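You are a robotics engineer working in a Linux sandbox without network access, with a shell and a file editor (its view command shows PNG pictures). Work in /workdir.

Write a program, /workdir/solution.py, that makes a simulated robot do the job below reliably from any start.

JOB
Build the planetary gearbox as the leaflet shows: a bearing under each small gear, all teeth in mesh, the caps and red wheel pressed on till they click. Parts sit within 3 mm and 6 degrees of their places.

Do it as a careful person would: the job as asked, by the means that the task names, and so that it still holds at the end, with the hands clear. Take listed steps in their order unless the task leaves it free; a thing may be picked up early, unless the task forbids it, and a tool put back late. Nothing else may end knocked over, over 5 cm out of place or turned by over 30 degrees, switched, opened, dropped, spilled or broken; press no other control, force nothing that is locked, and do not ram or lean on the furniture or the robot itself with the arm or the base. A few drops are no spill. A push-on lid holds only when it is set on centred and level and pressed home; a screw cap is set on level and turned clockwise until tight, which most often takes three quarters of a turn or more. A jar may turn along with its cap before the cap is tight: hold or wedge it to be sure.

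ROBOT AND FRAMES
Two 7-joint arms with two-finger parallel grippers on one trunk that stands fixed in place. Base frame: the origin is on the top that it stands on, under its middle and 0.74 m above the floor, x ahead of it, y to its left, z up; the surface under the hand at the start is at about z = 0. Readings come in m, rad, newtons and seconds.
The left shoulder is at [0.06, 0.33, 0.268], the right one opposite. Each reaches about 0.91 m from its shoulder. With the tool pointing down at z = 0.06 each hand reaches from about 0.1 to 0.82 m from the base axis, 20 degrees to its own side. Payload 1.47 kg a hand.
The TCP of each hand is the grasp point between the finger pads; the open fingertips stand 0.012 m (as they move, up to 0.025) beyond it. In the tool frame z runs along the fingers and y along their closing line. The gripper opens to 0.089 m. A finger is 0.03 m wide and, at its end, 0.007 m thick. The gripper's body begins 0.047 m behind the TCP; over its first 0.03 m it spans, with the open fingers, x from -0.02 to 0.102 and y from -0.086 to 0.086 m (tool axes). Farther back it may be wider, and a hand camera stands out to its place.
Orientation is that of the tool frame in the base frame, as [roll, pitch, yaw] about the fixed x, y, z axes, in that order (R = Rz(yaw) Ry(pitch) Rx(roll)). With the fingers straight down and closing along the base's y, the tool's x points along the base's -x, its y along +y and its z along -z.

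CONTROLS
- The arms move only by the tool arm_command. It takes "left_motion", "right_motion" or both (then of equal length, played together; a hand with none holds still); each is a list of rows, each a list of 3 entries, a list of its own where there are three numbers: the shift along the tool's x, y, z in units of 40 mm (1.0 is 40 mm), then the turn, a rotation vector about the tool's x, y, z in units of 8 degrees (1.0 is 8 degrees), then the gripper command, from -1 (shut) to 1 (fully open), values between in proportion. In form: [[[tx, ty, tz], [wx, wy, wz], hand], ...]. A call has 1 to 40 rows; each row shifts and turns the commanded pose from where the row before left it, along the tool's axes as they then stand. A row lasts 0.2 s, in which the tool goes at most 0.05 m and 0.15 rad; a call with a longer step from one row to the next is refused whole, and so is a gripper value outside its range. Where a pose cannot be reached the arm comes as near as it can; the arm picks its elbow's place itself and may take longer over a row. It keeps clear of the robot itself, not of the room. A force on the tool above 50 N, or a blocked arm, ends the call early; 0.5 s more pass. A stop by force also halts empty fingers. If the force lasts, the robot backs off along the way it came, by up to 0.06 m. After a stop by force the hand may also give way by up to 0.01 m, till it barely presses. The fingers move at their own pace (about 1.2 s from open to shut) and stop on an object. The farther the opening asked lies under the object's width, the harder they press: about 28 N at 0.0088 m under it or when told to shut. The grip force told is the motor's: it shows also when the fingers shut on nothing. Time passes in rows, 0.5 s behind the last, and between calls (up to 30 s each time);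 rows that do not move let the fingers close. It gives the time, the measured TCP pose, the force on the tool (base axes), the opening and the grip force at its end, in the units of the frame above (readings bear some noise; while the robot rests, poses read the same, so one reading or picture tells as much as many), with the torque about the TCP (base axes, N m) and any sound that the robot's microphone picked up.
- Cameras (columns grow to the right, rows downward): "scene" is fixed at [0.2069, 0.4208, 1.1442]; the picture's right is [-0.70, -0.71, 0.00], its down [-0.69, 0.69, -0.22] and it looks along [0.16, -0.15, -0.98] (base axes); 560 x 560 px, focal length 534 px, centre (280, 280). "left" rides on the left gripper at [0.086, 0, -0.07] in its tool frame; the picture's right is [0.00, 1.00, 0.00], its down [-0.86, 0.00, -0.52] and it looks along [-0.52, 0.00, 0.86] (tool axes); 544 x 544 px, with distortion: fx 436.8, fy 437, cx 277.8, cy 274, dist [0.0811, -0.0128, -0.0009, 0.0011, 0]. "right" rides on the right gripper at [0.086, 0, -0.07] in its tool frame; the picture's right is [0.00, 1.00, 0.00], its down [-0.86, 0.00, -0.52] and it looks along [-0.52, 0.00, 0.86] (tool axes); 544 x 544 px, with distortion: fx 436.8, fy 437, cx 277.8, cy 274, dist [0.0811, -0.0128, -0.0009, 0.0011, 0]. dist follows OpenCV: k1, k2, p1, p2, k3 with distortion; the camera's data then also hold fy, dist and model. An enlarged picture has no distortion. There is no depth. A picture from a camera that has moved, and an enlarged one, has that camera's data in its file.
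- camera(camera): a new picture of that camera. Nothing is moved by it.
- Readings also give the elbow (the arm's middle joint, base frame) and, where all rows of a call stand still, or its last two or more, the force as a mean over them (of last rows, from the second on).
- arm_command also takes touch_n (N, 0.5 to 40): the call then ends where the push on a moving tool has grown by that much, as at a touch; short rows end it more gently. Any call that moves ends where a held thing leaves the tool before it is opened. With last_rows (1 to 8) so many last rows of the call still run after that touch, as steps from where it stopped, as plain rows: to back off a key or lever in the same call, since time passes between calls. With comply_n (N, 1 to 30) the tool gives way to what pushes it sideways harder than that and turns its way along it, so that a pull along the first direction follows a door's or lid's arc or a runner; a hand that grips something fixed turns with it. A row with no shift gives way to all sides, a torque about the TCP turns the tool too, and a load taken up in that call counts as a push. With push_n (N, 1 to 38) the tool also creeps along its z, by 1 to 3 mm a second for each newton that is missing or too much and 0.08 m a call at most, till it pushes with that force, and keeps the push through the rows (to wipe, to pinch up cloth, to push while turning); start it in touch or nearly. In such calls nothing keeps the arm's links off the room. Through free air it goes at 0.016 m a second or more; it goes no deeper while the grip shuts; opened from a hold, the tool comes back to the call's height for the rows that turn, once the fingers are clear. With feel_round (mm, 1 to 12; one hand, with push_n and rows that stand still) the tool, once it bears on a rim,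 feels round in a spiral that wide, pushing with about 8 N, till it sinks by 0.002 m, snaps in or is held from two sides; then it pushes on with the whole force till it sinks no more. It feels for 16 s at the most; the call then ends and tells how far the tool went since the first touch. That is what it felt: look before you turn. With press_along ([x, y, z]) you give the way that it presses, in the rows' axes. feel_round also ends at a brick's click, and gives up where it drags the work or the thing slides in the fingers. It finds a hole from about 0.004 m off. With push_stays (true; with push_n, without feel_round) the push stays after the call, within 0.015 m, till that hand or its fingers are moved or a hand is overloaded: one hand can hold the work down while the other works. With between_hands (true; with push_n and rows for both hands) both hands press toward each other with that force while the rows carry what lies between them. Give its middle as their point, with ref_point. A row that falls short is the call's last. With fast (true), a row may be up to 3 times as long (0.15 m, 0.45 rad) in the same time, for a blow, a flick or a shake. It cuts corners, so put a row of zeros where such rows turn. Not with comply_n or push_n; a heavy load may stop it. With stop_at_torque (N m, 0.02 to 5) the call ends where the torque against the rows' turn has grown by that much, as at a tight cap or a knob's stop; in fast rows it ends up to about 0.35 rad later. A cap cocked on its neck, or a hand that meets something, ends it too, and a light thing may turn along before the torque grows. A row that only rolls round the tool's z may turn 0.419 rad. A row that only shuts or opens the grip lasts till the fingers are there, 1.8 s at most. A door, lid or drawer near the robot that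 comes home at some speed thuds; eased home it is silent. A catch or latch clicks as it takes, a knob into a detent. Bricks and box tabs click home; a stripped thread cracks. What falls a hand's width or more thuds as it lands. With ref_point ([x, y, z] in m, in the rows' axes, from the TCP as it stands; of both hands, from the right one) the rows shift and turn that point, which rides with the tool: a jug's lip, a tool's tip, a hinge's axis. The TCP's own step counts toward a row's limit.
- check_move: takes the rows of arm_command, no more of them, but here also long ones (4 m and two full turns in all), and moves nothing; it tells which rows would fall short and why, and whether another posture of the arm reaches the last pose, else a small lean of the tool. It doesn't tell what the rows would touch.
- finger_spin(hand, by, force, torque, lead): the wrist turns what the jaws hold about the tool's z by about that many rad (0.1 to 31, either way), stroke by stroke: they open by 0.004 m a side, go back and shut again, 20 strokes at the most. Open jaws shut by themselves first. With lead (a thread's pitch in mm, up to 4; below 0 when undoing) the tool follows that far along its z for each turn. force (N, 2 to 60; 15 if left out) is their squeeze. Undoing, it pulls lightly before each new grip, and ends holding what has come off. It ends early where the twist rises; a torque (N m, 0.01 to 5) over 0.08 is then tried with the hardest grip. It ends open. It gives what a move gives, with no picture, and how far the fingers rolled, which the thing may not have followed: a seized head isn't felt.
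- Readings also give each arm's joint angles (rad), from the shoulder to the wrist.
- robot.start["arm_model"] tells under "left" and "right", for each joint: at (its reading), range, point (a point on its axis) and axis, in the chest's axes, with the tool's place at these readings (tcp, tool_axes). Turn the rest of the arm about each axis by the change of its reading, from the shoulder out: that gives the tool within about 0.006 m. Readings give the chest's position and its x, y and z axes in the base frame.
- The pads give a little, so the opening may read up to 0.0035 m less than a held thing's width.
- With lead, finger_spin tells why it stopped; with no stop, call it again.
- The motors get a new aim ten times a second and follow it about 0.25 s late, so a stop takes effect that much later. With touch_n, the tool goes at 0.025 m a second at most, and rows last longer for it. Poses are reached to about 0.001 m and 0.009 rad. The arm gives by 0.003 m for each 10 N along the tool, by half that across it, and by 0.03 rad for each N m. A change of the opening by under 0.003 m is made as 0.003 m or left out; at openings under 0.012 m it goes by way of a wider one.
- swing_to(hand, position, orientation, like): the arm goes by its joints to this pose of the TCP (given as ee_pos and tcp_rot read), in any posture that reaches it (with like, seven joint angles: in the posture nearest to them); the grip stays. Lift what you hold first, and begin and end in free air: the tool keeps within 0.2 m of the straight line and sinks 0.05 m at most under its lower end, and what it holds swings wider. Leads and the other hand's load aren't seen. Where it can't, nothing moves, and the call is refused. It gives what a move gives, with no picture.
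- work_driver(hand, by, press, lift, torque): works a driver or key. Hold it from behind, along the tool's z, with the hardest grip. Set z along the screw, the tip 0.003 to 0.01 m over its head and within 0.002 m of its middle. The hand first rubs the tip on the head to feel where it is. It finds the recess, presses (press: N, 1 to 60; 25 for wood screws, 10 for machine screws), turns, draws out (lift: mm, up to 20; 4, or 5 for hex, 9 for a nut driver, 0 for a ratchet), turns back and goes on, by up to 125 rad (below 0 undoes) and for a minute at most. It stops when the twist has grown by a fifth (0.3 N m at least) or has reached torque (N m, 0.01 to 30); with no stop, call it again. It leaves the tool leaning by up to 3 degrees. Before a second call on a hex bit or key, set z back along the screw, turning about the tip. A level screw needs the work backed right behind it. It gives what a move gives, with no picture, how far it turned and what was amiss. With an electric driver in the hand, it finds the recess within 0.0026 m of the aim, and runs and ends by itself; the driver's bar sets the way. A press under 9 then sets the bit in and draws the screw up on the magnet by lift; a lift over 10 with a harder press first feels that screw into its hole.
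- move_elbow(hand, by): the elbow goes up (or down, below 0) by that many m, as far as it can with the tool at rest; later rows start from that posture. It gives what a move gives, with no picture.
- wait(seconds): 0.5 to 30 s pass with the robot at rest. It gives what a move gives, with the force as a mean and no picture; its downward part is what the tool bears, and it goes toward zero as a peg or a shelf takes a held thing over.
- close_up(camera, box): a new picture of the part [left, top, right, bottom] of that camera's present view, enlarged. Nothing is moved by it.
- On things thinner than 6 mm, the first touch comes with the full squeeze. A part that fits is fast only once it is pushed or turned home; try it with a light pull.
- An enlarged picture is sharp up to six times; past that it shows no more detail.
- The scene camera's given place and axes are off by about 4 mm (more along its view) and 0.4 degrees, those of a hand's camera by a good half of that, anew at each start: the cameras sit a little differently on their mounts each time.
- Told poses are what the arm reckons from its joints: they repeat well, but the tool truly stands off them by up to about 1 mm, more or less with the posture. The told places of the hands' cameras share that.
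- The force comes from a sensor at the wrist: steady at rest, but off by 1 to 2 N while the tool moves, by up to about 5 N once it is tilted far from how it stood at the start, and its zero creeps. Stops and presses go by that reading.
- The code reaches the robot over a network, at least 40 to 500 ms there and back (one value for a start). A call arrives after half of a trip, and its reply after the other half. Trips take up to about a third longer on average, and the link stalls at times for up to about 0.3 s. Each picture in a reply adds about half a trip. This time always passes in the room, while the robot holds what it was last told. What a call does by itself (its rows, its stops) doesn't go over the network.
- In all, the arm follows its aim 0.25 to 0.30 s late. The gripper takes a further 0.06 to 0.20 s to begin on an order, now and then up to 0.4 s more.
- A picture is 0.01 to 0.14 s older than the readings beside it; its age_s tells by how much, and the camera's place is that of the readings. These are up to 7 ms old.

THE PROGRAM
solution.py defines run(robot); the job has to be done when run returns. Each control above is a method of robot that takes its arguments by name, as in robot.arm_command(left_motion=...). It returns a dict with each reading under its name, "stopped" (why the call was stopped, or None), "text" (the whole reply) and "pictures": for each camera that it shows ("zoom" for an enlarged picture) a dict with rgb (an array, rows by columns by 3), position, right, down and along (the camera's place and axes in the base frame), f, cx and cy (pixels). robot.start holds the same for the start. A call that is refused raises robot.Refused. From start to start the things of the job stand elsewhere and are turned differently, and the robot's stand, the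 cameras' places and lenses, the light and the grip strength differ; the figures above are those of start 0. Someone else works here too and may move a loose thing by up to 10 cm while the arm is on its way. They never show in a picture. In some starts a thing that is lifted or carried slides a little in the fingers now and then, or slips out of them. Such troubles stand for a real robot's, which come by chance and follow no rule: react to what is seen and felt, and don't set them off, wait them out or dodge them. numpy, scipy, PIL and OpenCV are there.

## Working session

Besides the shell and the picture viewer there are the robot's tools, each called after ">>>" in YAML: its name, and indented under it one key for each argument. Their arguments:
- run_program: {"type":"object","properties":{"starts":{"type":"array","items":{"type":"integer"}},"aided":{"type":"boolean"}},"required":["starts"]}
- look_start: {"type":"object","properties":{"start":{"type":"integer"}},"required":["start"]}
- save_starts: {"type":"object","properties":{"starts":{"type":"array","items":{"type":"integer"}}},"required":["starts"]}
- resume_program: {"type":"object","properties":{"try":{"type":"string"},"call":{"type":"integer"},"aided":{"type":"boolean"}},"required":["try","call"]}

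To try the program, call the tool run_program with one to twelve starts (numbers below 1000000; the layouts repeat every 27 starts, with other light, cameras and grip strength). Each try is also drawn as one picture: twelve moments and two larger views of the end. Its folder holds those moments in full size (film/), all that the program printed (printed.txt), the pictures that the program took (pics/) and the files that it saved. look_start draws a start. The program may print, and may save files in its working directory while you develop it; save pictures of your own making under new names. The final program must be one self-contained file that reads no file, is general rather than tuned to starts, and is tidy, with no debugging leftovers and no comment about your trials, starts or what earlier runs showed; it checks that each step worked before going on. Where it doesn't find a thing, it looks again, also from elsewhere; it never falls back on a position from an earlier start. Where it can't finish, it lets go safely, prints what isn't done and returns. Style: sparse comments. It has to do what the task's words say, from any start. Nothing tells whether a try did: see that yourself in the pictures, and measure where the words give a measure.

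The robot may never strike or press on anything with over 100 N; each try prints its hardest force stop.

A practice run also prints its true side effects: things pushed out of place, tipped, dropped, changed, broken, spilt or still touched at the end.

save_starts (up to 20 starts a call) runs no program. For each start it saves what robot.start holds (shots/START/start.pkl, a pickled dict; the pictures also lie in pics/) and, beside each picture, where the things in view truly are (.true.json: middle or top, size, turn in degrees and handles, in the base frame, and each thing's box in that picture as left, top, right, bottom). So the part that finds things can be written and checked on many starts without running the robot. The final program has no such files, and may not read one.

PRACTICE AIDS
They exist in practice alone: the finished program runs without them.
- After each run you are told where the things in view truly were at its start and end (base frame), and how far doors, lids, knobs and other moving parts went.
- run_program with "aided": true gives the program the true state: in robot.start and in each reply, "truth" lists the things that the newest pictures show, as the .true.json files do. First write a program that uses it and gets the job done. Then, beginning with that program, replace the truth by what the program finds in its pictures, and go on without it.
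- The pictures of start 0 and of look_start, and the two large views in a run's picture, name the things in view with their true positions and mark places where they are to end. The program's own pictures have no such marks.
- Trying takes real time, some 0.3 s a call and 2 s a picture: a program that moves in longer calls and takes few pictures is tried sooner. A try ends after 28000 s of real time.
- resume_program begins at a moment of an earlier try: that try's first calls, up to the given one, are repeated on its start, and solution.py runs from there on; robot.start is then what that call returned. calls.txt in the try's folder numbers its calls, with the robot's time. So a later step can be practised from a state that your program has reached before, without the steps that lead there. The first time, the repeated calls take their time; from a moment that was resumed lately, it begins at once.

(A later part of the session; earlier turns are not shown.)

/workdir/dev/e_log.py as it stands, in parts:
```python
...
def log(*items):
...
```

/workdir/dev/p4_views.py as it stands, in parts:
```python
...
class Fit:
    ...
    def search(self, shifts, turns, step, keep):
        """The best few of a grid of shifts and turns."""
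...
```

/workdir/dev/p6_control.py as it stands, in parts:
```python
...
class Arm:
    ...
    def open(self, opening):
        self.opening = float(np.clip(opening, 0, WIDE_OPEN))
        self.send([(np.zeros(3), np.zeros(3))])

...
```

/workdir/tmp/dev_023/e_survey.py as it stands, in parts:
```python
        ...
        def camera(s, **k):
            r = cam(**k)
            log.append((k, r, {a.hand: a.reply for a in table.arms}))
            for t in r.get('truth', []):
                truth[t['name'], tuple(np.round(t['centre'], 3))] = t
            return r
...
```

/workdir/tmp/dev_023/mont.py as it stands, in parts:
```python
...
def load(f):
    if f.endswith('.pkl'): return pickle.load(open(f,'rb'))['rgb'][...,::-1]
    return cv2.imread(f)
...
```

>>> run_program:
  starts: [999,1000,1002,1003,1005,1007,1008,1010,1012,1015,1017,1019]

```text
start 999: the program ran to its end; ended at 1089 s after 539 calls; force stops 0; side effects: none; picture: runs/025_start999/film.png
truly, at the start (base frame, m): gearbox base middle [0.341, 0.208, 0.03], turned 139.0 degrees; ball bearing middle [0.598, 0.351, 0.016], turned -103.0 degrees; ball bearing middle [0.589, 0.312, 0.016], turned -103.0 degrees; ball bearing middle [0.58, 0.273, 0.016], turned -103.0 degrees; ball bearing middle [0.572, 0.234, 0.016], turned -103.0 degrees; sun gear middle [0.556, 0.444, 0.025], turned -54.0 degrees; planet gear middle [0.812, 0.462, 0.013], turned -166.0 degrees; planet gear middle [0.734, 0.298, 0.013], turned -172.0 degrees; planet gear middle [0.584, 0.506, 0.013], turned -40.0 degrees; ring gear middle [0.375, 0.464, 0.008], turned 51.0 degrees; spacer middle [0.16, 0.136, 0.015], turned 133.0 degrees; spacer middle [0.327, -0.065, 0.015], turned 97.0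 degrees; spacer middle [0.225, -0.088, 0.015], turned 154.0 degrees; cover frame middle [0.243, 0.062, 0.014], turned -131.0 degrees; locking cap middle [0.199, 0.291, 0.008], turned -155.0 degrees; locking cap middle [0.436, 0.068, 0.008], turned 118.0 degrees
truly, at the end (base frame, m): gearbox base middle [0.342, 0.208, 0.03], turned 139.0 degrees; sun gear middle [0.343, 0.208, 0.039], turned -103.0 degrees; planet gear middle [0.332, 0.242, 0.027], turned 125.0 degrees; planet gear middle [0.378, 0.2, 0.027], turned 154.0 degrees; planet gear middle [0.319, 0.181, 0.027], turned -174.0 degrees; ring gear middle [0.343, 0.208, 0.02], turned -31.0 degrees; spacer middle [0.348, 0.123, 0.027], turned 153.0 degrees; spacer middle [0.427, 0.213, 0.027], turned -50.0 degrees; spacer middle [0.258, 0.202, 0.027], turned 98.0 degrees; spacer middle [0.337, 0.293, 0.027], turned 25.0 degrees; cover frame middle [0.343, 0.208, 0.045], turned -131.0 degrees; locking cap middle [0.337, 0.292, 0.058], turned -166.0 degrees; locking cap middle [0.348, 0.123, 0.058], turned 136.0 degrees; locking cap middle [0.258, 0.202, 0.058], turned 15.0 degrees; locking cap middle [0.427, 0.213, 0.058], turned -44.0 degrees; drive wheel middle [0.343, 0.208, 0.062], turned 136.0 degrees
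The gearbox is built.

start 1000: the program ran to its end; ended at 950 s after 486 calls; force stops 1, the hardest at 51 N; side effects: none; picture: runs/025_start1000/film.png
truly, at the start (base frame, m): gearbox base middle [0.258, 0.246, 0.03], turned -83.0 degrees; ball bearing middle [0.467, 0.418, 0.016], turned -101.0 degrees; ball bearing middle [0.459, 0.378, 0.016], turned -101.0 degrees; ball bearing middle [0.452, 0.339, 0.016], turned -101.0 degrees; ball bearing middle [0.444, 0.3, 0.016], turned -101.0 degrees; sun gear middle [0.359, 0.39, 0.025], turned 102.0 degrees; planet gear middle [0.396, 0.578, 0.013], turned 18.0 degrees; planet gear middle [0.157, 0.563, 0.013], turned -92.0 degrees; planet gear middle [0.105, 0.649, 0.013], turned -141.0 degrees; ring gear middle [0.2, 0.435, 0.008], turned -108.0 degrees; spacer middle [0.376, 0.193, 0.015], turned 125.0 degrees; spacer middle [0.094, -0.01, 0.015], turned 64.0 degrees; spacer middle [0.398, 0.064, 0.015], turned 74.0 degrees; spacer middle [0.366, 0.115, 0.015], turned 13.0 degrees; cover frame middle [0.224, 0.052, 0.014], turned -79.0 degrees; locking cap middle [0.457, 0.065, 0.008], turned 50.0 degrees
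truly, at the end (base frame, m): gearbox base middle [0.259, 0.247, 0.03], turned -82.0 degrees; sun gear middle [0.259, 0.247, 0.039], turned 68.0 degrees; planet gear middle [0.237, 0.276, 0.027], turned -67.0 degrees; planet gear middle [0.294, 0.252, 0.027], turned -155.0 degrees; planet gear middle [0.246, 0.214, 0.027], turned 23.0 degrees; ring gear middle [0.259, 0.248, 0.02], turned -122.0 degrees; spacer middle [0.208, 0.18, 0.027], turned -158.0 degrees; spacer middle [0.191, 0.298, 0.027], turned 6.0 degrees; spacer middle [0.31, 0.314, 0.027], turned 96.0 degrees; cover frame middle [0.259, 0.247, 0.045], turned -82.0 degrees; locking cap middle [0.31, 0.315, 0.058], turned -43.0 degrees; locking cap middle [0.191, 0.298, 0.058], turned -180.0 degrees; locking cap middle [0.208, 0.179, 0.058], turned 127.0 degrees; locking cap middle [0.326, 0.196, 0.058], turned -97.0 degrees; drive wheel middle [0.259, 0.247, 0.061], turned -124.0 degrees; cover rest middle [0.224, 0.052, 0.005], turned -79.0 degrees
The gearbox is built.

start 1002: the program ran to its end; ended at 852 s after 444 calls; force stops 0; side effects: none; picture: runs/025_start1002/film.png
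truly, at the start (base frame, m): gearbox base middle [0.287, 0.134, 0.03], turned -84.0 degrees; ball bearing middle [0.348, 0.417, 0.016], turned -64.0 degrees; ball bearing middle [0.365, 0.381, 0.016], turned -64.0 degrees; ball bearing middle [0.383, 0.345, 0.016], turned -64.0 degrees; ball bearing middle [0.4, 0.309, 0.016], turned -64.0 degrees; sun gear middle [0.245, 0.423, 0.025], turned 23.0 degrees; planet gear middle [0.261, 0.335, 0.013], turned 49.0 degrees; planet gear middle [0.161, 0.243, 0.013], turned -80.0 degrees; ring gear middle [0.118, 0.481, 0.008], turned -89.0 degrees; spacer middle [0.41, 0.054, 0.015], turned -61.0 degrees; spacer middle [0.22, -0.289, 0.015], turned -114.0 degrees; spacer middle [0.318, -0.24, 0.015], turned -143.0 degrees; spacer middle [0.254, -0.236, 0.015], turned -53.0 degrees; cover frame middle [0.156, -0.112, 0.01], turned 174.0 degrees; locking cap middle [0.459, -0.088, 0.008], turned 64.0 degrees; locking cap middle [0.117, 0.076, 0.008], turned 165.0 degrees
truly, at the end (base frame, m): gearbox base middle [0.287, 0.133, 0.03], turned -84.0 degrees; sun gear middle [0.287, 0.133, 0.039], turned 65.0 degrees; planet gear middle [0.266, 0.163, 0.027], turned 110.0 degrees; planet gear middle [0.272, 0.101, 0.027], turned 51.0 degrees; planet gear middle [0.322, 0.137, 0.027], turned -97.0 degrees; ring gear middle [0.287, 0.134, 0.02], turned -114.0 degrees; spacer middle [0.233, 0.067, 0.027], turned 118.0 degrees; spacer middle [0.339, 0.2, 0.027], turned -107.0 degrees; cover frame middle [0.287, 0.133, 0.045], turned -84.0 degrees; locking cap middle [0.234, 0.067, 0.058], turned 37.0 degrees; locking cap middle [0.34, 0.2, 0.058], turned -111.0 degrees; locking cap middle [0.353, 0.08, 0.058], turned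 167.0 degrees; drive wheel middle [0.287, 0.133, 0.061], turned 168.0 degrees; cover rest middle [0.284, -0.049, 0.005], turned -97.0 degrees
The gearbox is built.

start 1003: the program ran to its end; ended at 854 s after 443 calls; force stops 0; side effects: none; picture: runs/025_start1003/film.png
truly, at the start (base frame, m): gearbox base middle [0.43, 0.191, 0.03], turned -49.0 degrees; ball bearing middle [0.628, 0.328, 0.016], turned -146.0 degrees; ball bearing middle [0.595, 0.305, 0.016], turned -146.0 degrees; ball bearing middle [0.562, 0.283, 0.016], turned -146.0 degrees; ball bearing middle [0.529, 0.26, 0.016], turned -146.0 degrees; sun gear middle [0.697, 0.515, 0.025], turned 25.0 degrees; planet gear middle [0.276, 0.406, 0.013], turned -128.0 degrees; planet gear middle [0.588, 0.503, 0.013], turned -48.0 degrees; planet gear middle [0.65, 0.637, 0.013], turned -153.0 degrees; ring gear middle [0.46, 0.442, 0.008], turned 38.0 degrees; spacer middle [0.284, -0.01, 0.015], turned 97.0 degrees; spacer middle [0.334, 0.031, 0.015], turned -101.0 degrees; spacer middle [0.258, -0.118, 0.015], turned 130.0 degrees; cover frame middle [0.22, 0.149, 0.014], turned -136.0 degrees; locking cap middle [-0.032, 0.09, 0.008], turned 27.0 degrees; locking cap middle [0.327, 0.099, 0.008], turned -39.0 degrees
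truly, at the end (base frame, m): gearbox base middle [0.431, 0.191, 0.03], turned -49.0 degrees; sun gear middle [0.432, 0.191, 0.039], turned 11.0 degrees; planet gear middle [0.459, 0.214, 0.027], turned -93.0 degrees; planet gear middle [0.398, 0.203, 0.027], turned -94.0 degrees; planet gear middle [0.439, 0.156, 0.027], turned 87.0 degrees; ring gear middle [0.432, 0.191, 0.02], turned -19.0 degrees; spacer middle [0.347, 0.197, 0.027], turned 33.0 degrees; spacer middle [0.426, 0.106, 0.027], turned -52.0 degrees; spacer middle [0.437, 0.276, 0.027], turned 107.0 degrees; spacer middle [0.516, 0.186, 0.027], turned -100.0 degrees; cover frame middle [0.432, 0.191, 0.045], turned -139.0 degrees; locking cap middle [0.426, 0.106, 0.058], turned 42.0 degrees; locking cap middle [0.516, 0.185, 0.058], turned 3.0 degrees; locking cap middle [0.347, 0.197, 0.058], turned -139.0 degrees; locking cap middle [0.437, 0.276, 0.058], turned 28.0 degrees; drive wheel middle [0.432, 0.191, 0.061], turned 105.0 degrees
The gearbox is built.

start 1005: the program ran to its end; ended at 1015 s after 500 calls; force stops 0; side effects: none; picture: runs/025_start1005/film.png
truly, at the start (base frame, m): gearbox base middle [0.272, 0.265, 0.03], turned -87.0 degrees; ball bearing middle [0.408, 0.549, 0.016], turned -90.0 degrees; ball bearing middle [0.407, 0.509, 0.016], turned -90.0 degrees; ball bearing middle [0.407, 0.469, 0.016], turned -90.0 degrees; ball bearing middle [0.407, 0.429, 0.016], turned -90.0 degrees; sun gear middle [0.064, 0.452, 0.025], turned -31.0 degrees; planet gear middle [0.289, 0.591, 0.013], turned 167.0 degrees; planet gear middle [0.108, 0.548, 0.013], turned 43.0 degrees; ring gear middle [0.28, 0.471, 0.008], turned -96.0 degrees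; spacer middle [0.021, 0.172, 0.015], turned 112.0 degrees; spacer middle [0.401, 0.21, 0.015], turned -125.0 degrees; spacer middle [0.533, 0.05, 0.015], turned -80.0 degrees; cover frame middle [0.246, 0.031, 0.011], turned 100.0 degrees; locking cap middle [0.401, 0.01, 0.008], turned -119.0 degrees; locking cap middle [0.396, 0.073, 0.008], turned -31.0 degrees; locking cap middle [0.3, -0.095, 0.008], turned 39.0 degrees
truly, at the end (base frame, m): gearbox base middle [0.273, 0.265, 0.03], turned -87.0 degrees; sun gear middle [0.273, 0.266, 0.039], turned 153.0 degrees; planet gear middle [0.254, 0.296, 0.027], turned -72.0 degrees; planet gear middle [0.257, 0.233, 0.027], turned -162.0 degrees; planet gear middle [0.309, 0.267, 0.027], turned -44.0 degrees; ring gear middle [0.274, 0.265, 0.02], turned -87.0 degrees; spacer middle [0.336, 0.208, 0.027], turned -99.0 degrees; spacer middle [0.21, 0.323, 0.027], turned -140.0 degrees; spacer middle [0.331, 0.328, 0.027], turned -76.0 degrees; spacer middle [0.216, 0.203, 0.027], turned -154.0 degrees; cover frame middle [0.273, 0.266, 0.045], turned 93.0 degrees; locking cap middle [0.336, 0.208, 0.058], turned -42.0 degrees; locking cap middle [0.21, 0.323, 0.058], turned -9.0 degrees; locking cap middle [0.33, 0.328, 0.058], turned 132.0 degrees; drive wheel middle [0.273, 0.266, 0.061], turned 126.0 degrees; leaflet middle [0.544, 0.349, 0.133], turned -90.0 degrees
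The gearbox is built.

start 1007: the program ran to its end; ended at 968 s after 472 calls; force stops 0; side effects: none; picture: runs/025_start1007/film.png
truly, at the start (base frame, m): gearbox base middle [0.565, 0.111, 0.03], turned 10.0 degrees; ball bearing middle [0.727, -0.144, 0.016], turned 176.0 degrees; ball bearing middle [0.687, -0.141, 0.016], turned 176.0 degrees; ball bearing middle [0.647, -0.138, 0.016], turned 176.0 degrees; ball bearing middle [0.607, -0.135, 0.016], turned 176.0 degrees; sun gear middle [0.746, -0.06, 0.025], turned 49.0 degrees; planet gear middle [0.76, 0.203, 0.013], turned 98.0 degrees; planet gear middle [0.647, 0.24, 0.013], turned 151.0 degrees; planet gear middle [0.873, -0.262, 0.013], turned -18.0 degrees; ring gear middle [0.771, 0.055, 0.008], turned 178.0 degrees; spacer middle [0.15, -0.16, 0.015], turned 116.0 degrees; spacer middle [0.43, 0.104, 0.015], turned -71.0 degrees; spacer middle [0.393, 0.165, 0.015], turned -39.0 degrees; spacer middle [0.33, -0.097, 0.015], turned -93.0 degrees; cover frame middle [0.323, 0.008, 0.014], turned 171.0 degrees; locking cap middle [0.359, -0.133, 0.008], turned -88.0 degrees
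truly, at the end (base frame, m): gearbox base middle [0.566, 0.11, 0.03], turned 9.0 degrees; sun gear middle [0.566, 0.11, 0.039], turned 70.0 degrees; planet gear middle [0.539, 0.087, 0.027], turned 145.0 degrees; planet gear middle [0.56, 0.145, 0.027], turned 84.0 degrees; planet gear middle [0.6, 0.097, 0.027], turned -36.0 degrees; ring gear middle [0.567, 0.109, 0.02], turned -81.0 degrees; spacer middle [0.635, 0.061, 0.027], turned -103.0 degrees; spacer middle [0.616, 0.179, 0.027], turned -167.0 degrees; spacer middle [0.497, 0.16, 0.027], turned -45.0 degrees; spacer middle [0.517, 0.041, 0.027], turned 22.0 degrees; cover frame middle [0.566, 0.11, 0.045], turned 99.0 degrees; locking cap middle [0.516, 0.041, 0.058], turned -139.0 degrees; locking cap middle [0.635, 0.061, 0.058], turned -109.0 degrees; locking cap middle [0.615, 0.179, 0.058], turned -157.0 degrees; drive wheel middle [0.566, 0.11, 0.061], turned 126.0 degrees; leaflet middle [0.55, -0.31, 0.133], turned -175.0 degrees
The gearbox is built.

start 1008: the program ran to its end; ended at 968 s after 479 calls; force stops 0; side effects: none; picture: runs/025_start1008/film.png
truly, at the start (base frame, m): gearbox base middle [0.319, -0.111, 0.03], turned -45.0 degrees; ball bearing middle [0.276, 0.141, 0.016], turned -46.0 degrees; ball bearing middle [0.304, 0.112, 0.016], turned -46.0 degrees; ball bearing middle [0.332, 0.083, 0.016], turned -46.0 degrees; ball bearing middle [0.36, 0.055, 0.016], turned -46.0 degrees; sun gear middle [-0.022, -0.099, 0.025], turned -98.0 degrees; planet gear middle [0.182, -0.234, 0.013], turned 115.0 degrees; planet gear middle [0.147, 0.249, 0.013], turned -72.0 degrees; planet gear middle [0.122, 0.162, 0.013], turned 102.0 degrees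; ring gear middle [0.185, -0.004, 0.008], turned -35.0 degrees; spacer middle [0.607, -0.218, 0.015], turned 25.0 degrees; spacer middle [0.733, -0.253, 0.015], turned 152.0 degrees; spacer middle [0.566, -0.172, 0.015], turned 13.0 degrees; spacer middle [0.629, -0.311, 0.015], turned 113.0 degrees; cover frame middle [0.442, -0.283, 0.014], turned -47.0 degrees; locking cap middle [0.532, -0.359, 0.008], turned 20.0 degrees
truly, at the end (base frame, m): gearbox base middle [0.319, -0.111, 0.03], turned -45.0 degrees; ball bearing middle [0.329, -0.145, 0.018], turned -60.0 degrees; sun gear middle [0.32, -0.11, 0.039], turned -14.0 degrees; planet gear middle [0.284, -0.101, 0.027], turned 89.0 degrees; planet gear middle [0.329, -0.145, 0.027], turned 29.0 degrees; planet gear middle [0.345, -0.085, 0.027], turned 91.0 degrees; ring gear middle [0.319, -0.11, 0.02], turned -135.0 degrees; spacer middle [0.32, -0.195, 0.027], turned -125.0 degrees; spacer middle [0.319, -0.025, 0.027], turned 64.0 degrees; spacer middle [0.235, -0.11, 0.027], turned 171.0 degrees; spacer middle [0.404, -0.11, 0.027], turned 112.0 degrees; cover frame middle [0.32, -0.11, 0.045], turned -45.0 degrees; locking cap middle [0.319, -0.026, 0.058], turned 96.0 degrees; locking cap middle [0.234, -0.111, 0.058], turned 31.0 degrees; locking cap middle [0.404, -0.11, 0.058], turned -135.0 degrees; locking cap middle [0.319, -0.195, 0.058], turned -132.0 degrees
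The gearbox is built.

start 1010: the program ran to its end; ended at 979 s after 449 calls; force stops 0; side effects: none; picture: runs/025_start1010/film.png
truly, at the start (base frame, m): gearbox base middle [0.327, 0.341, 0.03], turned 130.0 degrees; ball bearing middle [0.598, 0.327, 0.016], turned -131.0 degrees; ball bearing middle [0.572, 0.297, 0.016], turned -131.0 degrees; ball bearing middle [0.546, 0.267, 0.016], turned -131.0 degrees; ball bearing middle [0.52, 0.236, 0.016], turned -131.0 degrees; sun gear middle [0.374, 0.505, 0.025], turned 120.0 degrees; planet gear middle [0.531, 0.625, 0.013], turned 129.0 degrees; planet gear middle [0.402, 0.181, 0.013], turned 119.0 degrees; planet gear middle [0.645, 0.36, 0.013], turned 47.0 degrees; ring gear middle [0.495, 0.425, 0.008], turned -127.0 degrees; spacer middle [0.181, 0.0, 0.015], turned -8.0 degrees; spacer middle [0.259, -0.025, 0.015], turned 145.0 degrees; spacer middle [0.4, 0.08, 0.015], turned -78.0 degrees; cover frame middle [0.224, 0.177, 0.013], turned -129.0 degrees; locking cap middle [0.074, -0.101, 0.008], turned -168.0 degrees; locking cap middle [0.248, -0.077, 0.008], turned -94.0 degrees
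truly, at the end (base frame, m): gearbox base middle [0.328, 0.341, 0.03], turned 130.0 degrees; sun gear middle [0.329, 0.341, 0.039], turned 99.0 degrees; planet gear middle [0.323, 0.377, 0.027], turned 175.0 degrees; planet gear middle [0.301, 0.318, 0.027], turned 177.0 degrees; planet gear middle [0.363, 0.329, 0.027], turned 25.0 degrees; ring gear middle [0.33, 0.341, 0.02], turned -10.0 degrees; spacer middle [0.413, 0.333, 0.027], turned 47.0 degrees; spacer middle [0.321, 0.257, 0.027], turned -72.0 degrees; spacer middle [0.244, 0.349, 0.027], turned 156.0 degrees; spacer middle [0.336, 0.426, 0.027], turned 121.0 degrees; cover frame middle [0.329, 0.341, 0.045], turned -50.0 degrees; locking cap middle [0.413, 0.333, 0.058], turned -127.0 degrees; locking cap middle [0.336, 0.426, 0.058], turned 17.0 degrees; locking cap middle [0.244, 0.349, 0.058], turned -28.0 degrees; locking cap middle [0.321, 0.257, 0.058], turned -114.0 degrees; drive wheel middle [0.329, 0.341, 0.061], turned -166.0 degrees
The gearbox is built.

start 1012: the program ran to its end; ended at 755 s after 390 calls; force stops 0; side effects: none; picture: runs/025_start1012/film.png
truly, at the start (base frame, m): gearbox base middle [0.325, -0.104, 0.03], turned -149.0 degrees; ball bearing middle [0.217, 0.13, 0.016], turned -51.0 degrees; ball bearing middle [0.242, 0.099, 0.016], turned -51.0 degrees; ball bearing middle [0.267, 0.068, 0.016], turned -51.0 degrees; ball bearing middle [0.292, 0.037, 0.016], turned -51.0 degrees; sun gear middle [0.068, -0.073, 0.025], turned -31.0 degrees; planet gear middle [0.048, 0.155, 0.013], turned 84.0 degrees; planet gear middle [0.174, 0.193, 0.013], turned 2.0 degrees; planet gear middle [0.179, -0.171, 0.013], turned 148.0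 degrees; ring gear middle [0.169, -0.006, 0.008], turned -41.0 degrees; spacer middle [0.387, -0.417, 0.015], turned 64.0 degrees; spacer middle [0.429, -0.029, 0.015], turned 90.0 degrees; spacer middle [0.663, -0.344, 0.015], turned -161.0 degrees; spacer middle [0.351, -0.441, 0.015], turned 155.0 degrees; cover frame middle [0.472, -0.259, 0.014], turned -63.0 degrees; locking cap middle [0.484, -0.437, 0.008], turned -71.0 degrees
truly, at the end (base frame, m): gearbox base middle [0.326, -0.105, 0.03], turned -149.0 degrees; ball bearing middle [0.29, -0.106, 0.018], turned -36.0 degrees; ball bearing middle [0.343, -0.073, 0.018], turned -95.0 degrees; sun gear middle [0.326, -0.105, 0.039], turned 1.0 degrees; planet gear middle [0.343, -0.073, 0.027], turned 108.0 degrees; planet gear middle [0.29, -0.106, 0.027], turned -75.0 degrees; planet gear middle [0.345, -0.135, 0.027], turned 166.0 degrees; ring gear middle [0.326, -0.104, 0.02], turned -8.0 degrees; spacer middle [0.306, -0.187, 0.027], turned 101.0 degrees; spacer middle [0.243, -0.085, 0.027], turned -171.0 degrees; spacer middle [0.346, -0.023, 0.027], turned 52.0 degrees; cover frame middle [0.326, -0.104, 0.045], turned -59.0 degrees; locking cap middle [0.408, -0.124, 0.058], turned -126.0 degrees; locking cap middle [0.243, -0.085, 0.058], turned -56.0 degrees; locking cap middle [0.346, -0.022, 0.058], turned -58.0 degrees; locking cap middle [0.306, -0.187, 0.058], turned -22.0 degrees
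The gearbox is built.

start 1015: the program ran to its end; ended at 868 s after 447 calls; force stops 0; side effects: none; picture: runs/025_start1015/film.png
truly, at the start (base frame, m): gearbox base middle [0.307, 0.04, 0.03], turned -90.0 degrees; ball bearing middle [0.441, 0.334, 0.016], turned -104.0 degrees; ball bearing middle [0.431, 0.296, 0.016], turned -104.0 degrees; ball bearing middle [0.421, 0.257, 0.016], turned -104.0 degrees; ball bearing middle [0.411, 0.218, 0.016], turned -104.0 degrees; sun gear middle [0.452, 0.443, 0.025], turned -53.0 degrees; planet gear middle [0.18, 0.4, 0.013], turned 34.0 degrees; planet gear middle [0.338, 0.233, 0.013], turned -18.0 degrees; planet gear middle [0.33, 0.348, 0.013], turned 25.0 degrees; ring gear middle [0.216, 0.205, 0.008], turned -91.0 degrees; spacer middle [0.422, -0.313, 0.015], turned -11.0 degrees; spacer middle [0.489, -0.358, 0.015], turned 19.0 degrees; spacer middle [0.122, 0.071, 0.015], turned -162.0 degrees; cover frame middle [0.284, -0.14, 0.014], turned -80.0 degrees; locking cap middle [0.44, -0.156, 0.008], turned -23.0 degrees; locking cap middle [0.419, -0.352, 0.008], turned -129.0 degrees
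truly, at the end (base frame, m): gearbox base middle [0.308, 0.04, 0.03], turned -90.0 degrees; sun gear middle [0.308, 0.04, 0.039], turned -119.0 degrees; planet gear middle [0.29, 0.008, 0.027], turned -76.0 degrees; planet gear middle [0.344, 0.04, 0.027], turned -17.0 degrees; planet gear middle [0.29, 0.071, 0.027], turned -44.0 degrees; ring gear middle [0.308, 0.039, 0.02], turned 160.0 degrees; spacer middle [0.248, -0.021, 0.027], turned -67.0 degrees; spacer middle [0.368, -0.02, 0.027], turned -56.0 degrees; spacer middle [0.367, 0.1, 0.027], turned 67.0 degrees; spacer middle [0.248, 0.1, 0.027], turned -42.0 degrees; cover frame middle [0.308, 0.04, 0.045], turned 0.0 degrees; locking cap middle [0.247, 0.1, 0.058], turned -22.0 degrees; locking cap middle [0.248, -0.02, 0.058], turned -68.0 degrees; locking cap middle [0.367, 0.1, 0.058], turned -111.0 degrees; drive wheel middle [0.308, 0.04, 0.061], turned 87.0 degrees; bearing holder middle [0.426, 0.276, 0.009], turned -104.0 degrees
The gearbox is built.

start 1017: the program ran to its end; ended at 885 s after 474 calls; force stops 0; side effects: none; picture: runs/025_start1017/film.png
truly, at the start (base frame, m): gearbox base middle [0.362, 0.147, 0.03], turned -110.0 degrees; ball bearing middle [0.391, 0.447, 0.016], turned -83.0 degrees; ball bearing middle [0.396, 0.407, 0.016], turned -83.0 degrees; ball bearing middle [0.4, 0.367, 0.016], turned -83.0 degrees; ball bearing middle [0.405, 0.328, 0.016], turned -83.0 degrees; sun gear middle [0.441, 0.516, 0.025], turned -159.0 degrees; planet gear middle [0.31, 0.633, 0.013], turned -104.0 degrees; planet gear middle [0.207, 0.2, 0.013], turned -162.0 degrees; planet gear middle [0.23, 0.531, 0.013], turned 34.0 degrees; ring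 gear middle [0.264, 0.341, 0.008], turned -102.0 degrees; spacer middle [0.219, -0.176, 0.015], turned -4.0 degrees; spacer middle [0.539, -0.135, 0.015], turned 90.0 degrees; spacer middle [0.436, -0.122, 0.015], turned 56.0 degrees; cover frame middle [0.319, -0.07, 0.014], turned -90.0 degrees; locking cap middle [0.175, -0.113, 0.008], turned -48.0 degrees; locking cap middle [0.364, -0.26, 0.008], turned -28.0 degrees
truly, at the end (base frame, m): gearbox base middle [0.362, 0.147, 0.03], turned -110.0 degrees; sun gear middle [0.363, 0.148, 0.039], turned 130.0 degrees; planet gear middle [0.335, 0.124, 0.027], turned 55.0 degrees; planet gear middle [0.356, 0.183, 0.027], turned -124.0 degrees; planet gear middle [0.396, 0.135, 0.027], turned -36.0 degrees; ring gear middle [0.362, 0.148, 0.02], turned -140.0 degrees; spacer middle [0.286, 0.111, 0.027], turned -88.0 degrees; spacer middle [0.439, 0.184, 0.027], turned 156.0 degrees; spacer middle [0.326, 0.224, 0.027], turned -93.0 degrees; spacer middle [0.398, 0.071, 0.027], turned -8.0 degrees; cover frame middle [0.363, 0.148, 0.045], turned -20.0 degrees; locking cap middle [0.399, 0.071, 0.058], turned -20.0 degrees; locking cap middle [0.326, 0.224, 0.058], turned -2.0 degrees; locking cap middle [0.286, 0.111, 0.058], turned -35.0 degrees; locking cap middle [0.439, 0.184, 0.058], turned 96.0 degrees; drive wheel middle [0.363, 0.148, 0.061], turned -83.0 degrees
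The gearbox is built.

start 1019: the program ran to its end; ended at 1051 s after 520 calls; force stops 0; side effects: none; picture: runs/025_start1019/film.png
truly, at the start (base frame, m): gearbox base middle [0.379, -0.257, 0.03], turned -46.0 degrees; ball bearing middle [0.329, -0.031, 0.016], turned -51.0 degrees; ball bearing middle [0.355, -0.062, 0.016], turned -51.0 degrees; ball bearing middle [0.38, -0.093, 0.016], turned -51.0 degrees; ball bearing middle [0.405, -0.124, 0.016], turned -51.0 degrees; sun gear middle [0.078, 0.091, 0.025], turned 41.0 degrees; planet gear middle [0.101, -0.201, 0.013], turned -48.0 degrees; planet gear middle [0.193, -0.015, 0.013], turned -104.0 degrees; planet gear middle [-0.002, -0.149, 0.013], turned -108.0 degrees; ring gear middle [0.236, -0.149, 0.008], turned -145.0 degrees; spacer middle [0.781, -0.469, 0.015], turned 168.0 degrees; spacer middle [0.611, -0.478, 0.015], turned -137.0 degrees; spacer middle [0.571, -0.216, 0.015], turned -49.0 degrees; spacer middle [0.514, -0.553, 0.015], turned 119.0 degrees; cover frame middle [0.43, -0.464, 0.011], turned -37.0 degrees; locking cap middle [0.785, -0.367, 0.008], turned -42.0 degrees
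truly, at the end (base frame, m): gearbox base middle [0.38, -0.258, 0.03], turned -45.0 degrees; sun gear middle [0.38, -0.258, 0.039], turned -76.0 degrees; planet gear middle [0.345, -0.249, 0.027], turned -60.0 degrees; planet gear middle [0.406, -0.233, 0.027], turned 180.0 degrees; planet gear middle [0.389, -0.293, 0.027], turned -151.0 degrees; ring gear middle [0.38, -0.259, 0.02], turned -116.0 degrees; spacer middle [0.38, -0.343, 0.027], turned -88.0 degrees; spacer middle [0.381, -0.173, 0.027], turned -33.0 degrees; spacer middle [0.295, -0.257, 0.027], turned 100.0 degrees; spacer middle [0.465, -0.259, 0.027], turned 149.0 degrees; cover frame middle [0.381, -0.258, 0.045], turned 45.0 degrees; locking cap middle [0.295, -0.257, 0.058], turned -26.0 degrees; locking cap middle [0.381, -0.173, 0.058], turned -67.0 degrees; locking cap middle [0.379, -0.343, 0.058], turned 115.0 degrees; locking cap middle [0.465, -0.259, 0.058], turned 41.0 degrees; drive wheel middle [0.38, -0.258, 0.061], turned -42.0 degrees
The gearbox is built.
```

```bash
cd /workdir; grep -E "TROUBLE|BUG|STOP" runs/025_*/log.txt | grep -v "left the tool" | cut -c6-150
```

```text
025_start1000/log.txt:[430 839s p113] STOP arm_command stopped in row 19 (left hand): the force on the tool passed its limit at 51 N (the reading
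025_start1005/log.txt:[440 886s p114] TROUBLE the cap does not click
025_start1007/log.txt:[196 390s p64] TROUBLE the fingers met something above the planet
025_start1008/log.txt:[215 435s p61] TROUBLE the fingers met something above the planet
025_start1008/log.txt:[311 628s p89] TROUBLE the spacer is not between the fingers
025_start1008/log.txt:[315 633s p90] TROUBLE the spacer is no longer there
025_start1010/log.txt:[338 747s p101] TROUBLE the cap does not go in
025_start1015/log.txt:[170 318s p56] TROUBLE the planet is not between the fingers
025_start1015/log.txt:[175 330s p57] TROUBLE the planet is no longer there
025_start1017/log.txt:[187 331s p58] TROUBLE the planet has slipped out
025_start1017/log.txt:[397 742s p112] TROUBLE the cap is not between the fingers
025_start1017/log.txt:[401 747s p113] TROUBLE the cap is no longer there
025_start1019/log.txt:[376 766s p111] TROUBLE the cap has slipped out
025_start999/log.txt:[279 557s p85] TROUBLE the spacer is not between the fingers
025_start999/log.txt:[283 562s p86] TROUBLE the spacer is no longer there
025_start999/log.txt:[336 669s p97] TROUBLE the cover has slipped out
```

```bash
cd /workdir; grep -B7 -A5 "passed its limit" runs/025_start1000/log.txt | cut -c1-130; grep -h pressed runs/025_start1000/log.txt | cut -c1-130; echo; grep -B9 -A7 "does not click" runs/025_start1005/log.txt | cut -c1-150; echo; grep -B3 -A5 "met something" runs/025_start100[78]/log.txt -h | cut -c1-130; echo; grep -B6 -A9 "does not go in" runs/025_start1010/log.txt | cut -c1-130; grep -h -A14 "\-\-\- wheel" runs/025_start999/log.txt | tail -7 | cut -c1-130
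```

```text
[418 810s p111] base [-1.66,-0.65,-0.08] [-0.35,-0.24,6.08] z 0.03 q 0.87
[418 810s p111] in hand [0.09,-0.43,-0.07] [-0.15,0.19,0.04] ray -0.12 q 0.89
[420 814s p112] in hand [0.26,-0.45,-0.25] [0.11,0.04,-0.03] ray -0.36 q 0.88
[421 818s p112] lowered 0.76 [0.02,-0.27,-0.79] [-1.08,0.17,-0.64]
[424 821s p113] seated [-0.12,-0.53,0.82] [-0.16,0.22,0.00] q 0.95
[428 830s p113] pressed [1.94,-0.12,-0.34] None
[429 834s p113] pressed [4.64,-1.62,-2.44] None
[430 839s p113] STOP arm_command stopped in row 19 (left hand): the force on the tool passed its limit at 51 N (the readings are f
[430 839s p113] pressed [5.24,-1.82,-2.54] snap
[431 840s p113] ---- cap 0
[431 840s p113] plan right [554.39,-160.10,8.00] False pitch 0.00 lean 0.00
[435 844s p115] measured cap [554.23,-157.61,8.52] axis -141.71 lean 0.24 n 1 q 0.95
[438 851s p115] closed 17.50 [0.33,-0.44,-0.02] [0.70,-0.10,0.90]
[380 736s p103] pressed [-0.10,-0.04,0.28] None
[381 741s p103] pressed [1.20,1.06,-1.12] snap
[402 779s p108] pressed [0.13,0.66,-1.00] snap
[428 830s p113] pressed [1.94,-0.12,-0.34] None
[429 834s p113] pressed [4.64,-1.62,-2.44] None
[430 839s p113] pressed [5.24,-1.82,-2.54] snap
[455 886s p118] pressed [-0.47,0.41,-1.29] snap
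[484 946s p123] pressed [1.06,-0.20,0.07] snap

[422 846s p111] closed 18.00 [-0.27,0.00,-0.59] [0.00,-0.50,0.40]
[425 851s p112] base [-0.17,0.00,0.24] [0.10,0.40,0.26] z 0.05 q 0.88
[425 851s p112] in hand [0.27,-0.01,0.32] [-0.09,0.09,0.02] ray 0.07 q 0.89
[427 854s p113] in hand [0.32,-0.04,0.27] [-0.00,-0.01,0.00] ray -0.00 q 0.86
[428 858s p113] lowered 0.80 [0.45,-0.21,-0.95] [-0.34,0.26,-0.32]
[431 862s p114] seated [0.48,0.03,0.72] [-0.10,-0.34,0.00] q 0.95
[437 876s p114] pressed [2.29,-1.07,-0.96] None
[438 881s p114] pressed [3.59,-1.87,-2.66] None
[439 885s p114] pressed [5.59,-2.37,-3.76] None
[440 886s p114] TROUBLE the cap does not click
[441 889s p114] ---- cap 1
[445 898s p114] pressed [-2.11,0.93,-1.06] None
[446 902s p114] pressed [-1.51,0.83,-1.06] snap
[447 903s p114] ---- cap 0
[447 903s p114] plan right [364.02,-172.89,8.00] False pitch 0.00 lean 0.00
[455 917s p116] measured cap [364.65,-172.76,7.86] axis -140.74 lean 0.27 n 1 q 0.98
[458 924s p116] closed 17.60 [0.42,-0.38,-0.86] [0.20,-0.20,0.30]

[190 374s p62] ---- planet 0
[190 374s p62] plan right [869.06,-261.57,12.40] True pitch 30.00 lean 0.00
[194 384s p64] measured planet [873.22,-262.43,13.01] axis -130.08 lean 0.27 n 1 q 0.93
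[196 390s p64] TROUBLE the fingers met something above the planet
[197 393s p64] ---- planet 1
[199 396s p65] base [-0.08,-0.21,0.10] [0.17,0.15,0.57] z 0.02 q 0.85
[199 396s p65] plan right [873.22,-262.43,13.01] True pitch 38.02 lean 0.27
[204 404s p67] measured planet [873.41,-262.70,12.88] axis -158.56 lean 0.20 n 1 q 0.94
[207 412s p67] closed 22.00 [-0.06,-0.36,0.80] [0.20,0.10,0.30]
--
[201 401s p59] ---- planet 0
[201 401s p59] plan right [142.64,248.81,12.40] True pitch 30.00 lean 0.00
[213 428s p61] measured planet [146.59,249.43,12.79] axis 42.82 lean 0.10 n 1 q 0.99
[215 435s p61] TROUBLE the fingers met something above the planet
[216 437s p61] ---- planet 1
[218 440s p62] base [0.32,0.85,-0.01] [0.30,0.24,-3.39] z -0.10 q 0.80
[218 440s p62] plan right [146.59,249.43,12.79] True pitch 15.08 lean 0.10
[222 448s p64] measured planet [146.94,249.77,12.66] axis -79.62 lean 0.04 n 1 q 0.95
[225 456s p64] closed 22.10 [-0.66,0.35,-0.13] [-0.20,0.00,0.60]

[329 727s p99] measured cap [248.21,-76.12,8.45] axis 127.72 lean 0.23 n 1 q 0.93
[332 735s p99] closed 17.50 [-0.56,-0.04,-0.05] [0.40,-0.40,0.10]
[335 740s p100] base [-0.08,-0.71,-0.27] [-0.54,-0.52,-4.49] z -0.40 q 0.80
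[335 740s p100] in hand [0.11,0.37,0.62] [0.47,0.64,-0.00] ray 0.38 q 0.85
[337 744s p101] in hand [0.27,0.33,0.46] [0.09,0.23,0.00] ray 0.15 q 0.84
[338 747s p101] lowered 10.32 [0.13,-0.45,-10.32] [0.36,0.27,-0.10]
[338 747s p101] TROUBLE the cap does not go in
[339 749s p101] ---- cap 1
[341 750s p102] base [-0.07,0.28,0.01] [0.28,0.20,0.97] z -0.39 q 0.78
[341 750s p102] in hand [0.13,0.34,0.60] [0.13,-0.24,0.00] ray 0.35 q 0.88
[343 754s p103] in hand [0.27,0.32,0.46] [0.05,0.25,0.00] ray 0.16 q 0.83
[344 758s p103] lowered 1.60 [0.87,0.11,-1.61] [0.29,0.05,-0.60]
[347 762s p104] seated [0.43,-0.30,1.47] [-0.23,-0.17,0.00] q 0.86
[351 772s p104] pressed [0.17,-0.34,-0.33] snap
[352 773s p104] ---- cap 0
[352 773s p104] plan left [75.96,-100.58,8.00] False pitch 0.00 lean 0.00
[527 1062s p137] base [-0.26,-0.22,-0.11] [0.57,0.15,-0.14] z 0.26 q 0.77
[527 1062s p137] in hand [0.82,0.20,0.40] [-0.33,-0.02,-0.26] ray -0.29 q 0.84
[529 1065s p138] in hand [0.87,0.17,0.34] [-0.22,0.05,-0.30] ray -0.36 q 0.89
[530 1070s p138] lowered 1.20 [1.04,0.09,-1.20] [0.40,-0.54,-0.40]
[533 1074s p139] seated [0.68,0.14,1.28] [0.02,-0.17,0.28] q 0.92
[537 1085s p139] pressed [0.22,1.49,1.38] snap
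[539 1088s p139] end 1817grep: warning: stray \ before -
grep: warning: stray \ before -
```

```bash
cd /workdir; cat > tmp/pr.py <<'EOF'
import glob, re, collections, numpy as np, sys
seqs=[]
for f in sorted(sum((glob.glob(f'runs/{r}_*/log.txt') for r in sys.argv[1:]), [])):
    cur=None; kind=None; pitch=None
    for l in open(f):
        m=re.search(r'---- (\w+)',l)
        if m: kind=m.group(1); cur=None
        m=re.search(r'\[(\d+) .*pressed \[(.*?)\] (\w+)',l)
        if m:
            if cur is None: cur=[]; seqs.append((f.split('/')[1],kind,int(m.group(1)),cur))
            cur.append((np.array(eval(m.group(2))),m.group(3)))
c=collections.Counter((k,len(s),s[-1][1]) for _,k,_,s in seqs); print(c)
for n in (0,1,2):
    d=np.array([s[n][0] for _,_,_,s in seqs if len(s)>n])
    print(n,len(d),np.percentile(np.hypot(d[:,0],d[:,1]),[10,50,90,100]).round(1),np.percentile(d[:,2],[0,10,50,90,100]).round(1))
for f,k,call,s in seqs:
    if len(s)>2 or np.hypot(*s[-1][0][:2])>3: print(f,k,call,[(list(map(float,a.round(1))),b) for a,b in s])
EOF
python tmp/pr.py 018 021 023 025
```

```text
Counter({('cap', 1, 'snap'): 113, ('cap', 2, 'snap'): 77, ('wheel', 2, 'snap'): 24, ('wheel', 1, 'snap'): 23, ('cap', 3, 'snap'): 1, ('cap', 3, 'None'): 1})
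0 239 [0.4 0.8 1.3 2.5] [-1.9 -0.9  0.1  1.4  2. ]
1 103 [0.7 2.5 5.  6.4] [-2.7 -1.2 -0.4  0.4  1. ]
2 2 [5.6 5.8 6.  6.1] [-3.8 -3.6 -3.2 -2.7 -2.5]
018_start111 cap 372 [([1.0, -0.6, 2.0], 'None'), ([3.0, -2.3, 1.0], 'snap')]
018_start111 cap 439 [([0.6, -0.4, 1.2], 'None'), ([1.5, -3.8, 0.1], 'snap')]
018_start111 wheel 461 [([1.2, -0.8, 1.1], 'None'), ([1.9, -2.6, 0.1], 'snap')]
018_start112 cap 319 [([1.2, -0.1, 1.5], 'None'), ([5.5, -2.2, 0.6], 'snap')]
018_start115 cap 376 [([0.0, 0.4, 1.8], 'None'), ([1.8, 3.7, 0.4], 'snap')]
018_start117 cap 364 [([0.5, 0.3, 1.6], 'None'), ([4.4, 4.0, 0.5], 'snap')]
018_start118 cap 354 [([-0.2, -0.7, 1.8], 'None'), ([3.3, -3.6, 0.6], 'snap')]
018_start120 cap 358 [([1.1, 0.1, 1.7], 'None'), ([3.3, 2.8, 0.4], 'snap')]
018_start121 cap 368 [([0.7, 0.6, 1.5], 'None'), ([4.7, 4.1, 0.2], 'snap')]
018_start122 cap 356 [([0.4, 0.0, 1.8], 'None'), ([5.0, -3.4, 0.6], 'snap')]
018_start122 cap 382 [([0.3, 0.7, 1.9], 'None'), ([3.0, 3.5, 0.6], 'snap')]
021_start162 cap 415 [([-0.5, -0.5, 0.9], 'None'), ([3.9, -3.9, -0.5], 'snap')]
021_start162 cap 453 [([0.7, 0.2, 0.3], 'None'), ([4.6, -2.5, -0.7], 'snap')]
021_start163 cap 422 [([0.8, -0.3, 0.3], 'None'), ([6.4, -0.1, -0.7], 'snap')]
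021_start170 cap 446 [([0.6, 0.3, -0.3], 'None'), ([3.1, 1.5, -1.6], 'snap')]
021_start173 cap 423 [([0.7, 0.1, 0.3], 'None'), ([3.0, 0.1, -0.6], 'snap')]
021_start175 cap 329 [([0.3, -0.2, 1.0], 'None'), ([5.2, 3.0, -0.0], 'snap')]
021_start187 cap 725 [([0.3, 0.7, 0.2], 'None'), ([2.2, 2.8, -1.0], 'snap')]
021_start188 cap 405 [([0.9, 0.6, 0.2], 'None'), ([2.7, 3.4, -1.1], 'snap')]
021_start212 cap 473 [([0.8, -0.4, 1.6], 'None'), ([3.7, -2.1, 0.4], 'snap')]
023_start218 cap 376 [([-0.1, 0.9, 0.6], 'None'), ([-1.0, 4.3, -0.8], 'snap')]
023_start226 cap 395 [([0.3, 0.1, 0.5], 'None'), ([0.1, 4.8, -0.6], 'snap')]
023_start228 cap 376 [([0.7, 0.7, 0.5], 'None'), ([2.4, 3.4, -0.4], 'snap')]
023_start230 cap 360 [([0.3, 1.0, -0.2], 'None'), ([1.8, 2.9, -1.2], 'snap')]
023_start231 cap 332 [([1.0, 0.7, 0.5], 'None'), ([3.8, 3.0, -0.8], 'snap')]
023_start231 cap 412 [([0.7, 0.8, 0.4], 'None'), ([3.4, 1.6, -1.1], 'snap')]
023_start231 wheel 449 [([1.3, 0.5, 1.0], 'None'), ([3.4, 0.6, -0.1], 'snap')]
023_start235 cap 331 [([0.3, 0.2, 0.3], 'None'), ([1.6, 3.5, -1.1], 'snap')]
023_start235 cap 354 [([0.5, 1.1, -0.2], 'None'), ([0.9, 4.6, -1.5], 'snap')]
023_start237 cap 336 [([0.4, -0.2, 0.2], 'None'), ([2.5, 2.3, -0.7], 'snap')]
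023_start239 cap 500 [([1.0, -0.2, 0.7], 'None'), ([4.4, -3.0, -0.4], 'snap')]
025_start1000 cap 428 [([1.9, -0.1, -0.3], 'None'), ([4.6, -1.6, -2.4], 'None'), ([5.2, -1.8, -2.5], 'snap')]
025_start1002 cap 376 [([0.6, -0.6, 0.3], 'None'), ([3.9, -0.6, -0.9], 'snap')]
025_start1003 cap 331 [([1.2, -0.2, 0.8], 'None'), ([4.3, -2.2, -0.4], 'snap')]
025_start1005 cap 437 [([2.3, -1.1, -1.0], 'None'), ([3.6, -1.9, -2.7], 'None'), ([5.6, -2.4, -3.8], 'None')]
025_start1007 cap 374 [([0.4, 0.3, 0.6], 'None'), ([4.0, 0.7, -0.7], 'snap')]
025_start1008 wheel 476 [([1.6, 1.0, 1.1], 'None'), ([2.6, 1.6, -0.1], 'snap')]
025_start1012 cap 323 [([0.4, 0.6, 0.5], 'None'), ([5.1, 3.2, -0.7], 'snap')]
025_start1017 cap 365 [([0.5, -0.7, 1.1], 'None'), ([4.6, -1.9, -0.0], 'snap')]
025_start1019 cap 365 [([0.5, 0.0, 0.6], 'None'), ([3.4, 0.8, -0.5], 'snap')]
025_start1019 cap 401 [([0.5, 0.4, 0.0], 'None'), ([3.4, 3.1, -1.2], 'snap')]
```

```bash
cd /workdir; cat > tmp/pk.py <<'EOF'
import glob, re, collections, sys
c=collections.Counter(); bad=[]
for f in sorted(sum((glob.glob(f'runs/{r}_*/log.txt') for r in sys.argv[1:]), [])):
    kind=None; key=None
    for l in open(f):
        m=re.search(r'---- (\w+)',l)
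        if m: kind=m.group(1)
        m=re.search(r'plan (\w+) (\S+) .*pitch ([\d.]+) lean ([\d.]+)',l)
        if m: key=(kind,round(float(m.group(3))/5)*5) if float(m.group(4))<5 else None; where=m.group(1),m.group(2)
        if key and 'closed' in l: c[key+('ok',)]+=1
        if key and 'met something' in l: c[key+('MET',)]+=1; bad.append((f.split('/')[1],l[:20],key,where))
print(sorted((k,v) for k,v in c.items() if k[1]>0 or k[2]=='MET'))
for b in bad: print(b)
EOF
python tmp/pk.py 014 018 021 023 025; python - <<'EOF'
import pickle,numpy as np
for s,p in ((1007,65),(1008,62)):
    d=pickle.load(open(f'/workdir/runs/025_start{s}/p{p:03d}.pkl','rb'))
    print(d['last']['text'][:200] if d['last'] else None)
EOF
sed -n 194,198p runs/025_start1007/calls.txt; sed -n 213,217p runs/025_start1008/calls.txt
```

```text
[(('cap', 15, 'ok'), 40), (('cap', 30, 'ok'), 8), (('cap', 40, 'ok'), 4), (('cover', 5, 'ok'), 3), (('planet', 15, 'ok'), 26), (('planet', 30, 'MET'), 3), (('planet', 30, 'ok'), 9), (('planet', 40, 'ok'), 3), (('ring', 0, 'MET'), 1), (('ring', 5, 'ok'), 1), (('spacer', 15, 'ok'), 39), (('spacer', 30, 'ok'), 12), (('spacer', 40, 'ok'), 3), (('spacer', 45, 'ok'), 3), (('sun', 15, 'ok'), 7), (('sun', 30, 'ok'), 2), (('sun', 40, 'ok'), 1), (('sun', 55, 'ok'), 1), (('wheel', 15, 'ok'), 2), (('wheel', 30, 'ok'), 2), (('wheel', 40, 'ok'), 7)]
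('014_start59', '[235 419s p71] TROUB', ('ring', 0), ('left', '[248.65,285.52,8.00]'))
('021_start170', '[196 404s p63] TROUB', ('planet', 30), ('right', '[872.20,-261.27,12.40]'))
('025_start1007', '[196 390s p64] TROUB', ('planet', 30), ('right', '[869.06,-261.57,12.40]'))
('025_start1008', '[215 435s p61] TROUB', ('planet', 30), ('right', '[142.64,248.81,12.40]'))
clock: 395.8
left_ee_pos: [0.5649, 0.1093, 0.1426]
left_tcp_rot: [3.138, -0.002, 2.361]
left_wrist_force: [-0.3, -0.3, -0.2]
left_wrist_torque: [0.04, -0.04, 0.0]
left_finger_gap: 0.0276
left_gripper_
clock: 440.2
left_ee_pos: [-0.2965, 0.4604, 0.185]
left_tcp_rot: [3.142, 0.0, -2.292]
left_wrist_force: [-0.3, 0.5, -0.1]
left_wrist_torque: [-0.09, -0.05, -0.01]
left_finger_gap: 0.0276
left_gripper_
194 384.1 s close_up
195 386.3 s arm_command
196 389.9 s arm_command
197 392.8 s arm_command
198 395.8 s swing_to
213 428.2 s close_up
214 430.4 s arm_command
215 434.6 s arm_command
216 437.3 s arm_command
217 440.2 s swing_to
```

```bash
cd /workdir; cat > solution.py <<'EOF'
import pickle
def run(robot):
    t = robot.start['text'].split('\n')
    print('\n'.join(l[:150] for l in t if l.startswith(('right_ee', 'right_tcp', 'right_wrist', 'right_fin', 'right_joint', 'stop'))))
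    r = robot.camera(camera='right')
EOF
```

```text
(no output)
```

>>> resume_program:
  try: "025_start1008"
  call: 215

```text
start 1008: the program ran to its end; ended at 435 s after 1 calls; force stops 0; side effects: none; picture: runs/026_start1008/film.png
truly, at the start (base frame, m): gearbox base middle [0.319, -0.111, 0.03], turned -45.0 degrees; ball bearing middle [0.276, 0.141, 0.016], turned -46.0 degrees; ball bearing middle [0.304, 0.112, 0.016], turned -46.0 degrees; ball bearing middle [0.332, 0.083, 0.016], turned -46.0 degrees; ball bearing middle [0.36, 0.055, 0.016], turned -46.0 degrees; sun gear middle [-0.022, -0.099, 0.025], turned -98.0 degrees; planet gear middle [0.182, -0.234, 0.013], turned 115.0 degrees; planet gear middle [0.147, 0.249, 0.013], turned -72.0 degrees; planet gear middle [0.122, 0.162, 0.013], turned 102.0 degrees; ring gear middle [0.185, -0.004, 0.008], turned -35.0 degrees; spacer middle [0.607, -0.218, 0.015], turned 25.0 degrees; spacer middle [0.733, -0.253, 0.015], turned 152.0 degrees; spacer middle [0.566, -0.172, 0.015], turned 13.0 degrees; spacer middle [0.629, -0.311, 0.015], turned 113.0 degrees; cover frame middle [0.442, -0.283, 0.014], turned -47.0 degrees; locking cap middle [0.532, -0.359, 0.008], turned 20.0 degrees
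truly, at the end (base frame, m): gearbox base middle [0.319, -0.111, 0.03], turned -45.0 degrees; ball bearing middle [0.329, -0.146, 0.018], turned -60.0 degrees; ball bearing middle [0.319, -0.111, 0.018], turned -45.0 degrees; sun gear middle [0.319, -0.112, 0.039], turned -15.0 degrees; planet gear middle [0.284, -0.102, 0.027], turned 90.0 degrees; planet gear middle [0.147, 0.249, 0.013], turned -72.0 degrees; planet gear middle [0.345, -0.086, 0.027], turned 90.0 degrees; ring gear middle [0.185, -0.004, 0.008], turned -35.0 degrees; spacer middle [0.607, -0.218, 0.015], turned 25.0 degrees; spacer middle [0.566, -0.172, 0.015], turned 13.0 degrees; cover frame middle [0.442, -0.283, 0.014], turned -47.0 degrees; locking cap middle [0.562, -0.224, 0.008], turned -136.0 degrees; drive wheel middle [0.481, -0.084, 0.009], turned 106.0 degrees; bearing holder middle [0.318, 0.098, 0.009], turned -46.0 degrees
right_ee_pos: [0.148, 0.2506, 0.0565]
right_tcp_rot: [-3.138, -0.524, -2.705]
right_wrist_force: [-0.2, -0.3, 0.3]
right_wrist_torque: [0.03, -0.03, -0.03]
right_finger_gap: 0.0357
right_joint angles: [1.222, 0.894, 0.08, 1.227, 0.325, 1.396, -2.414]
```

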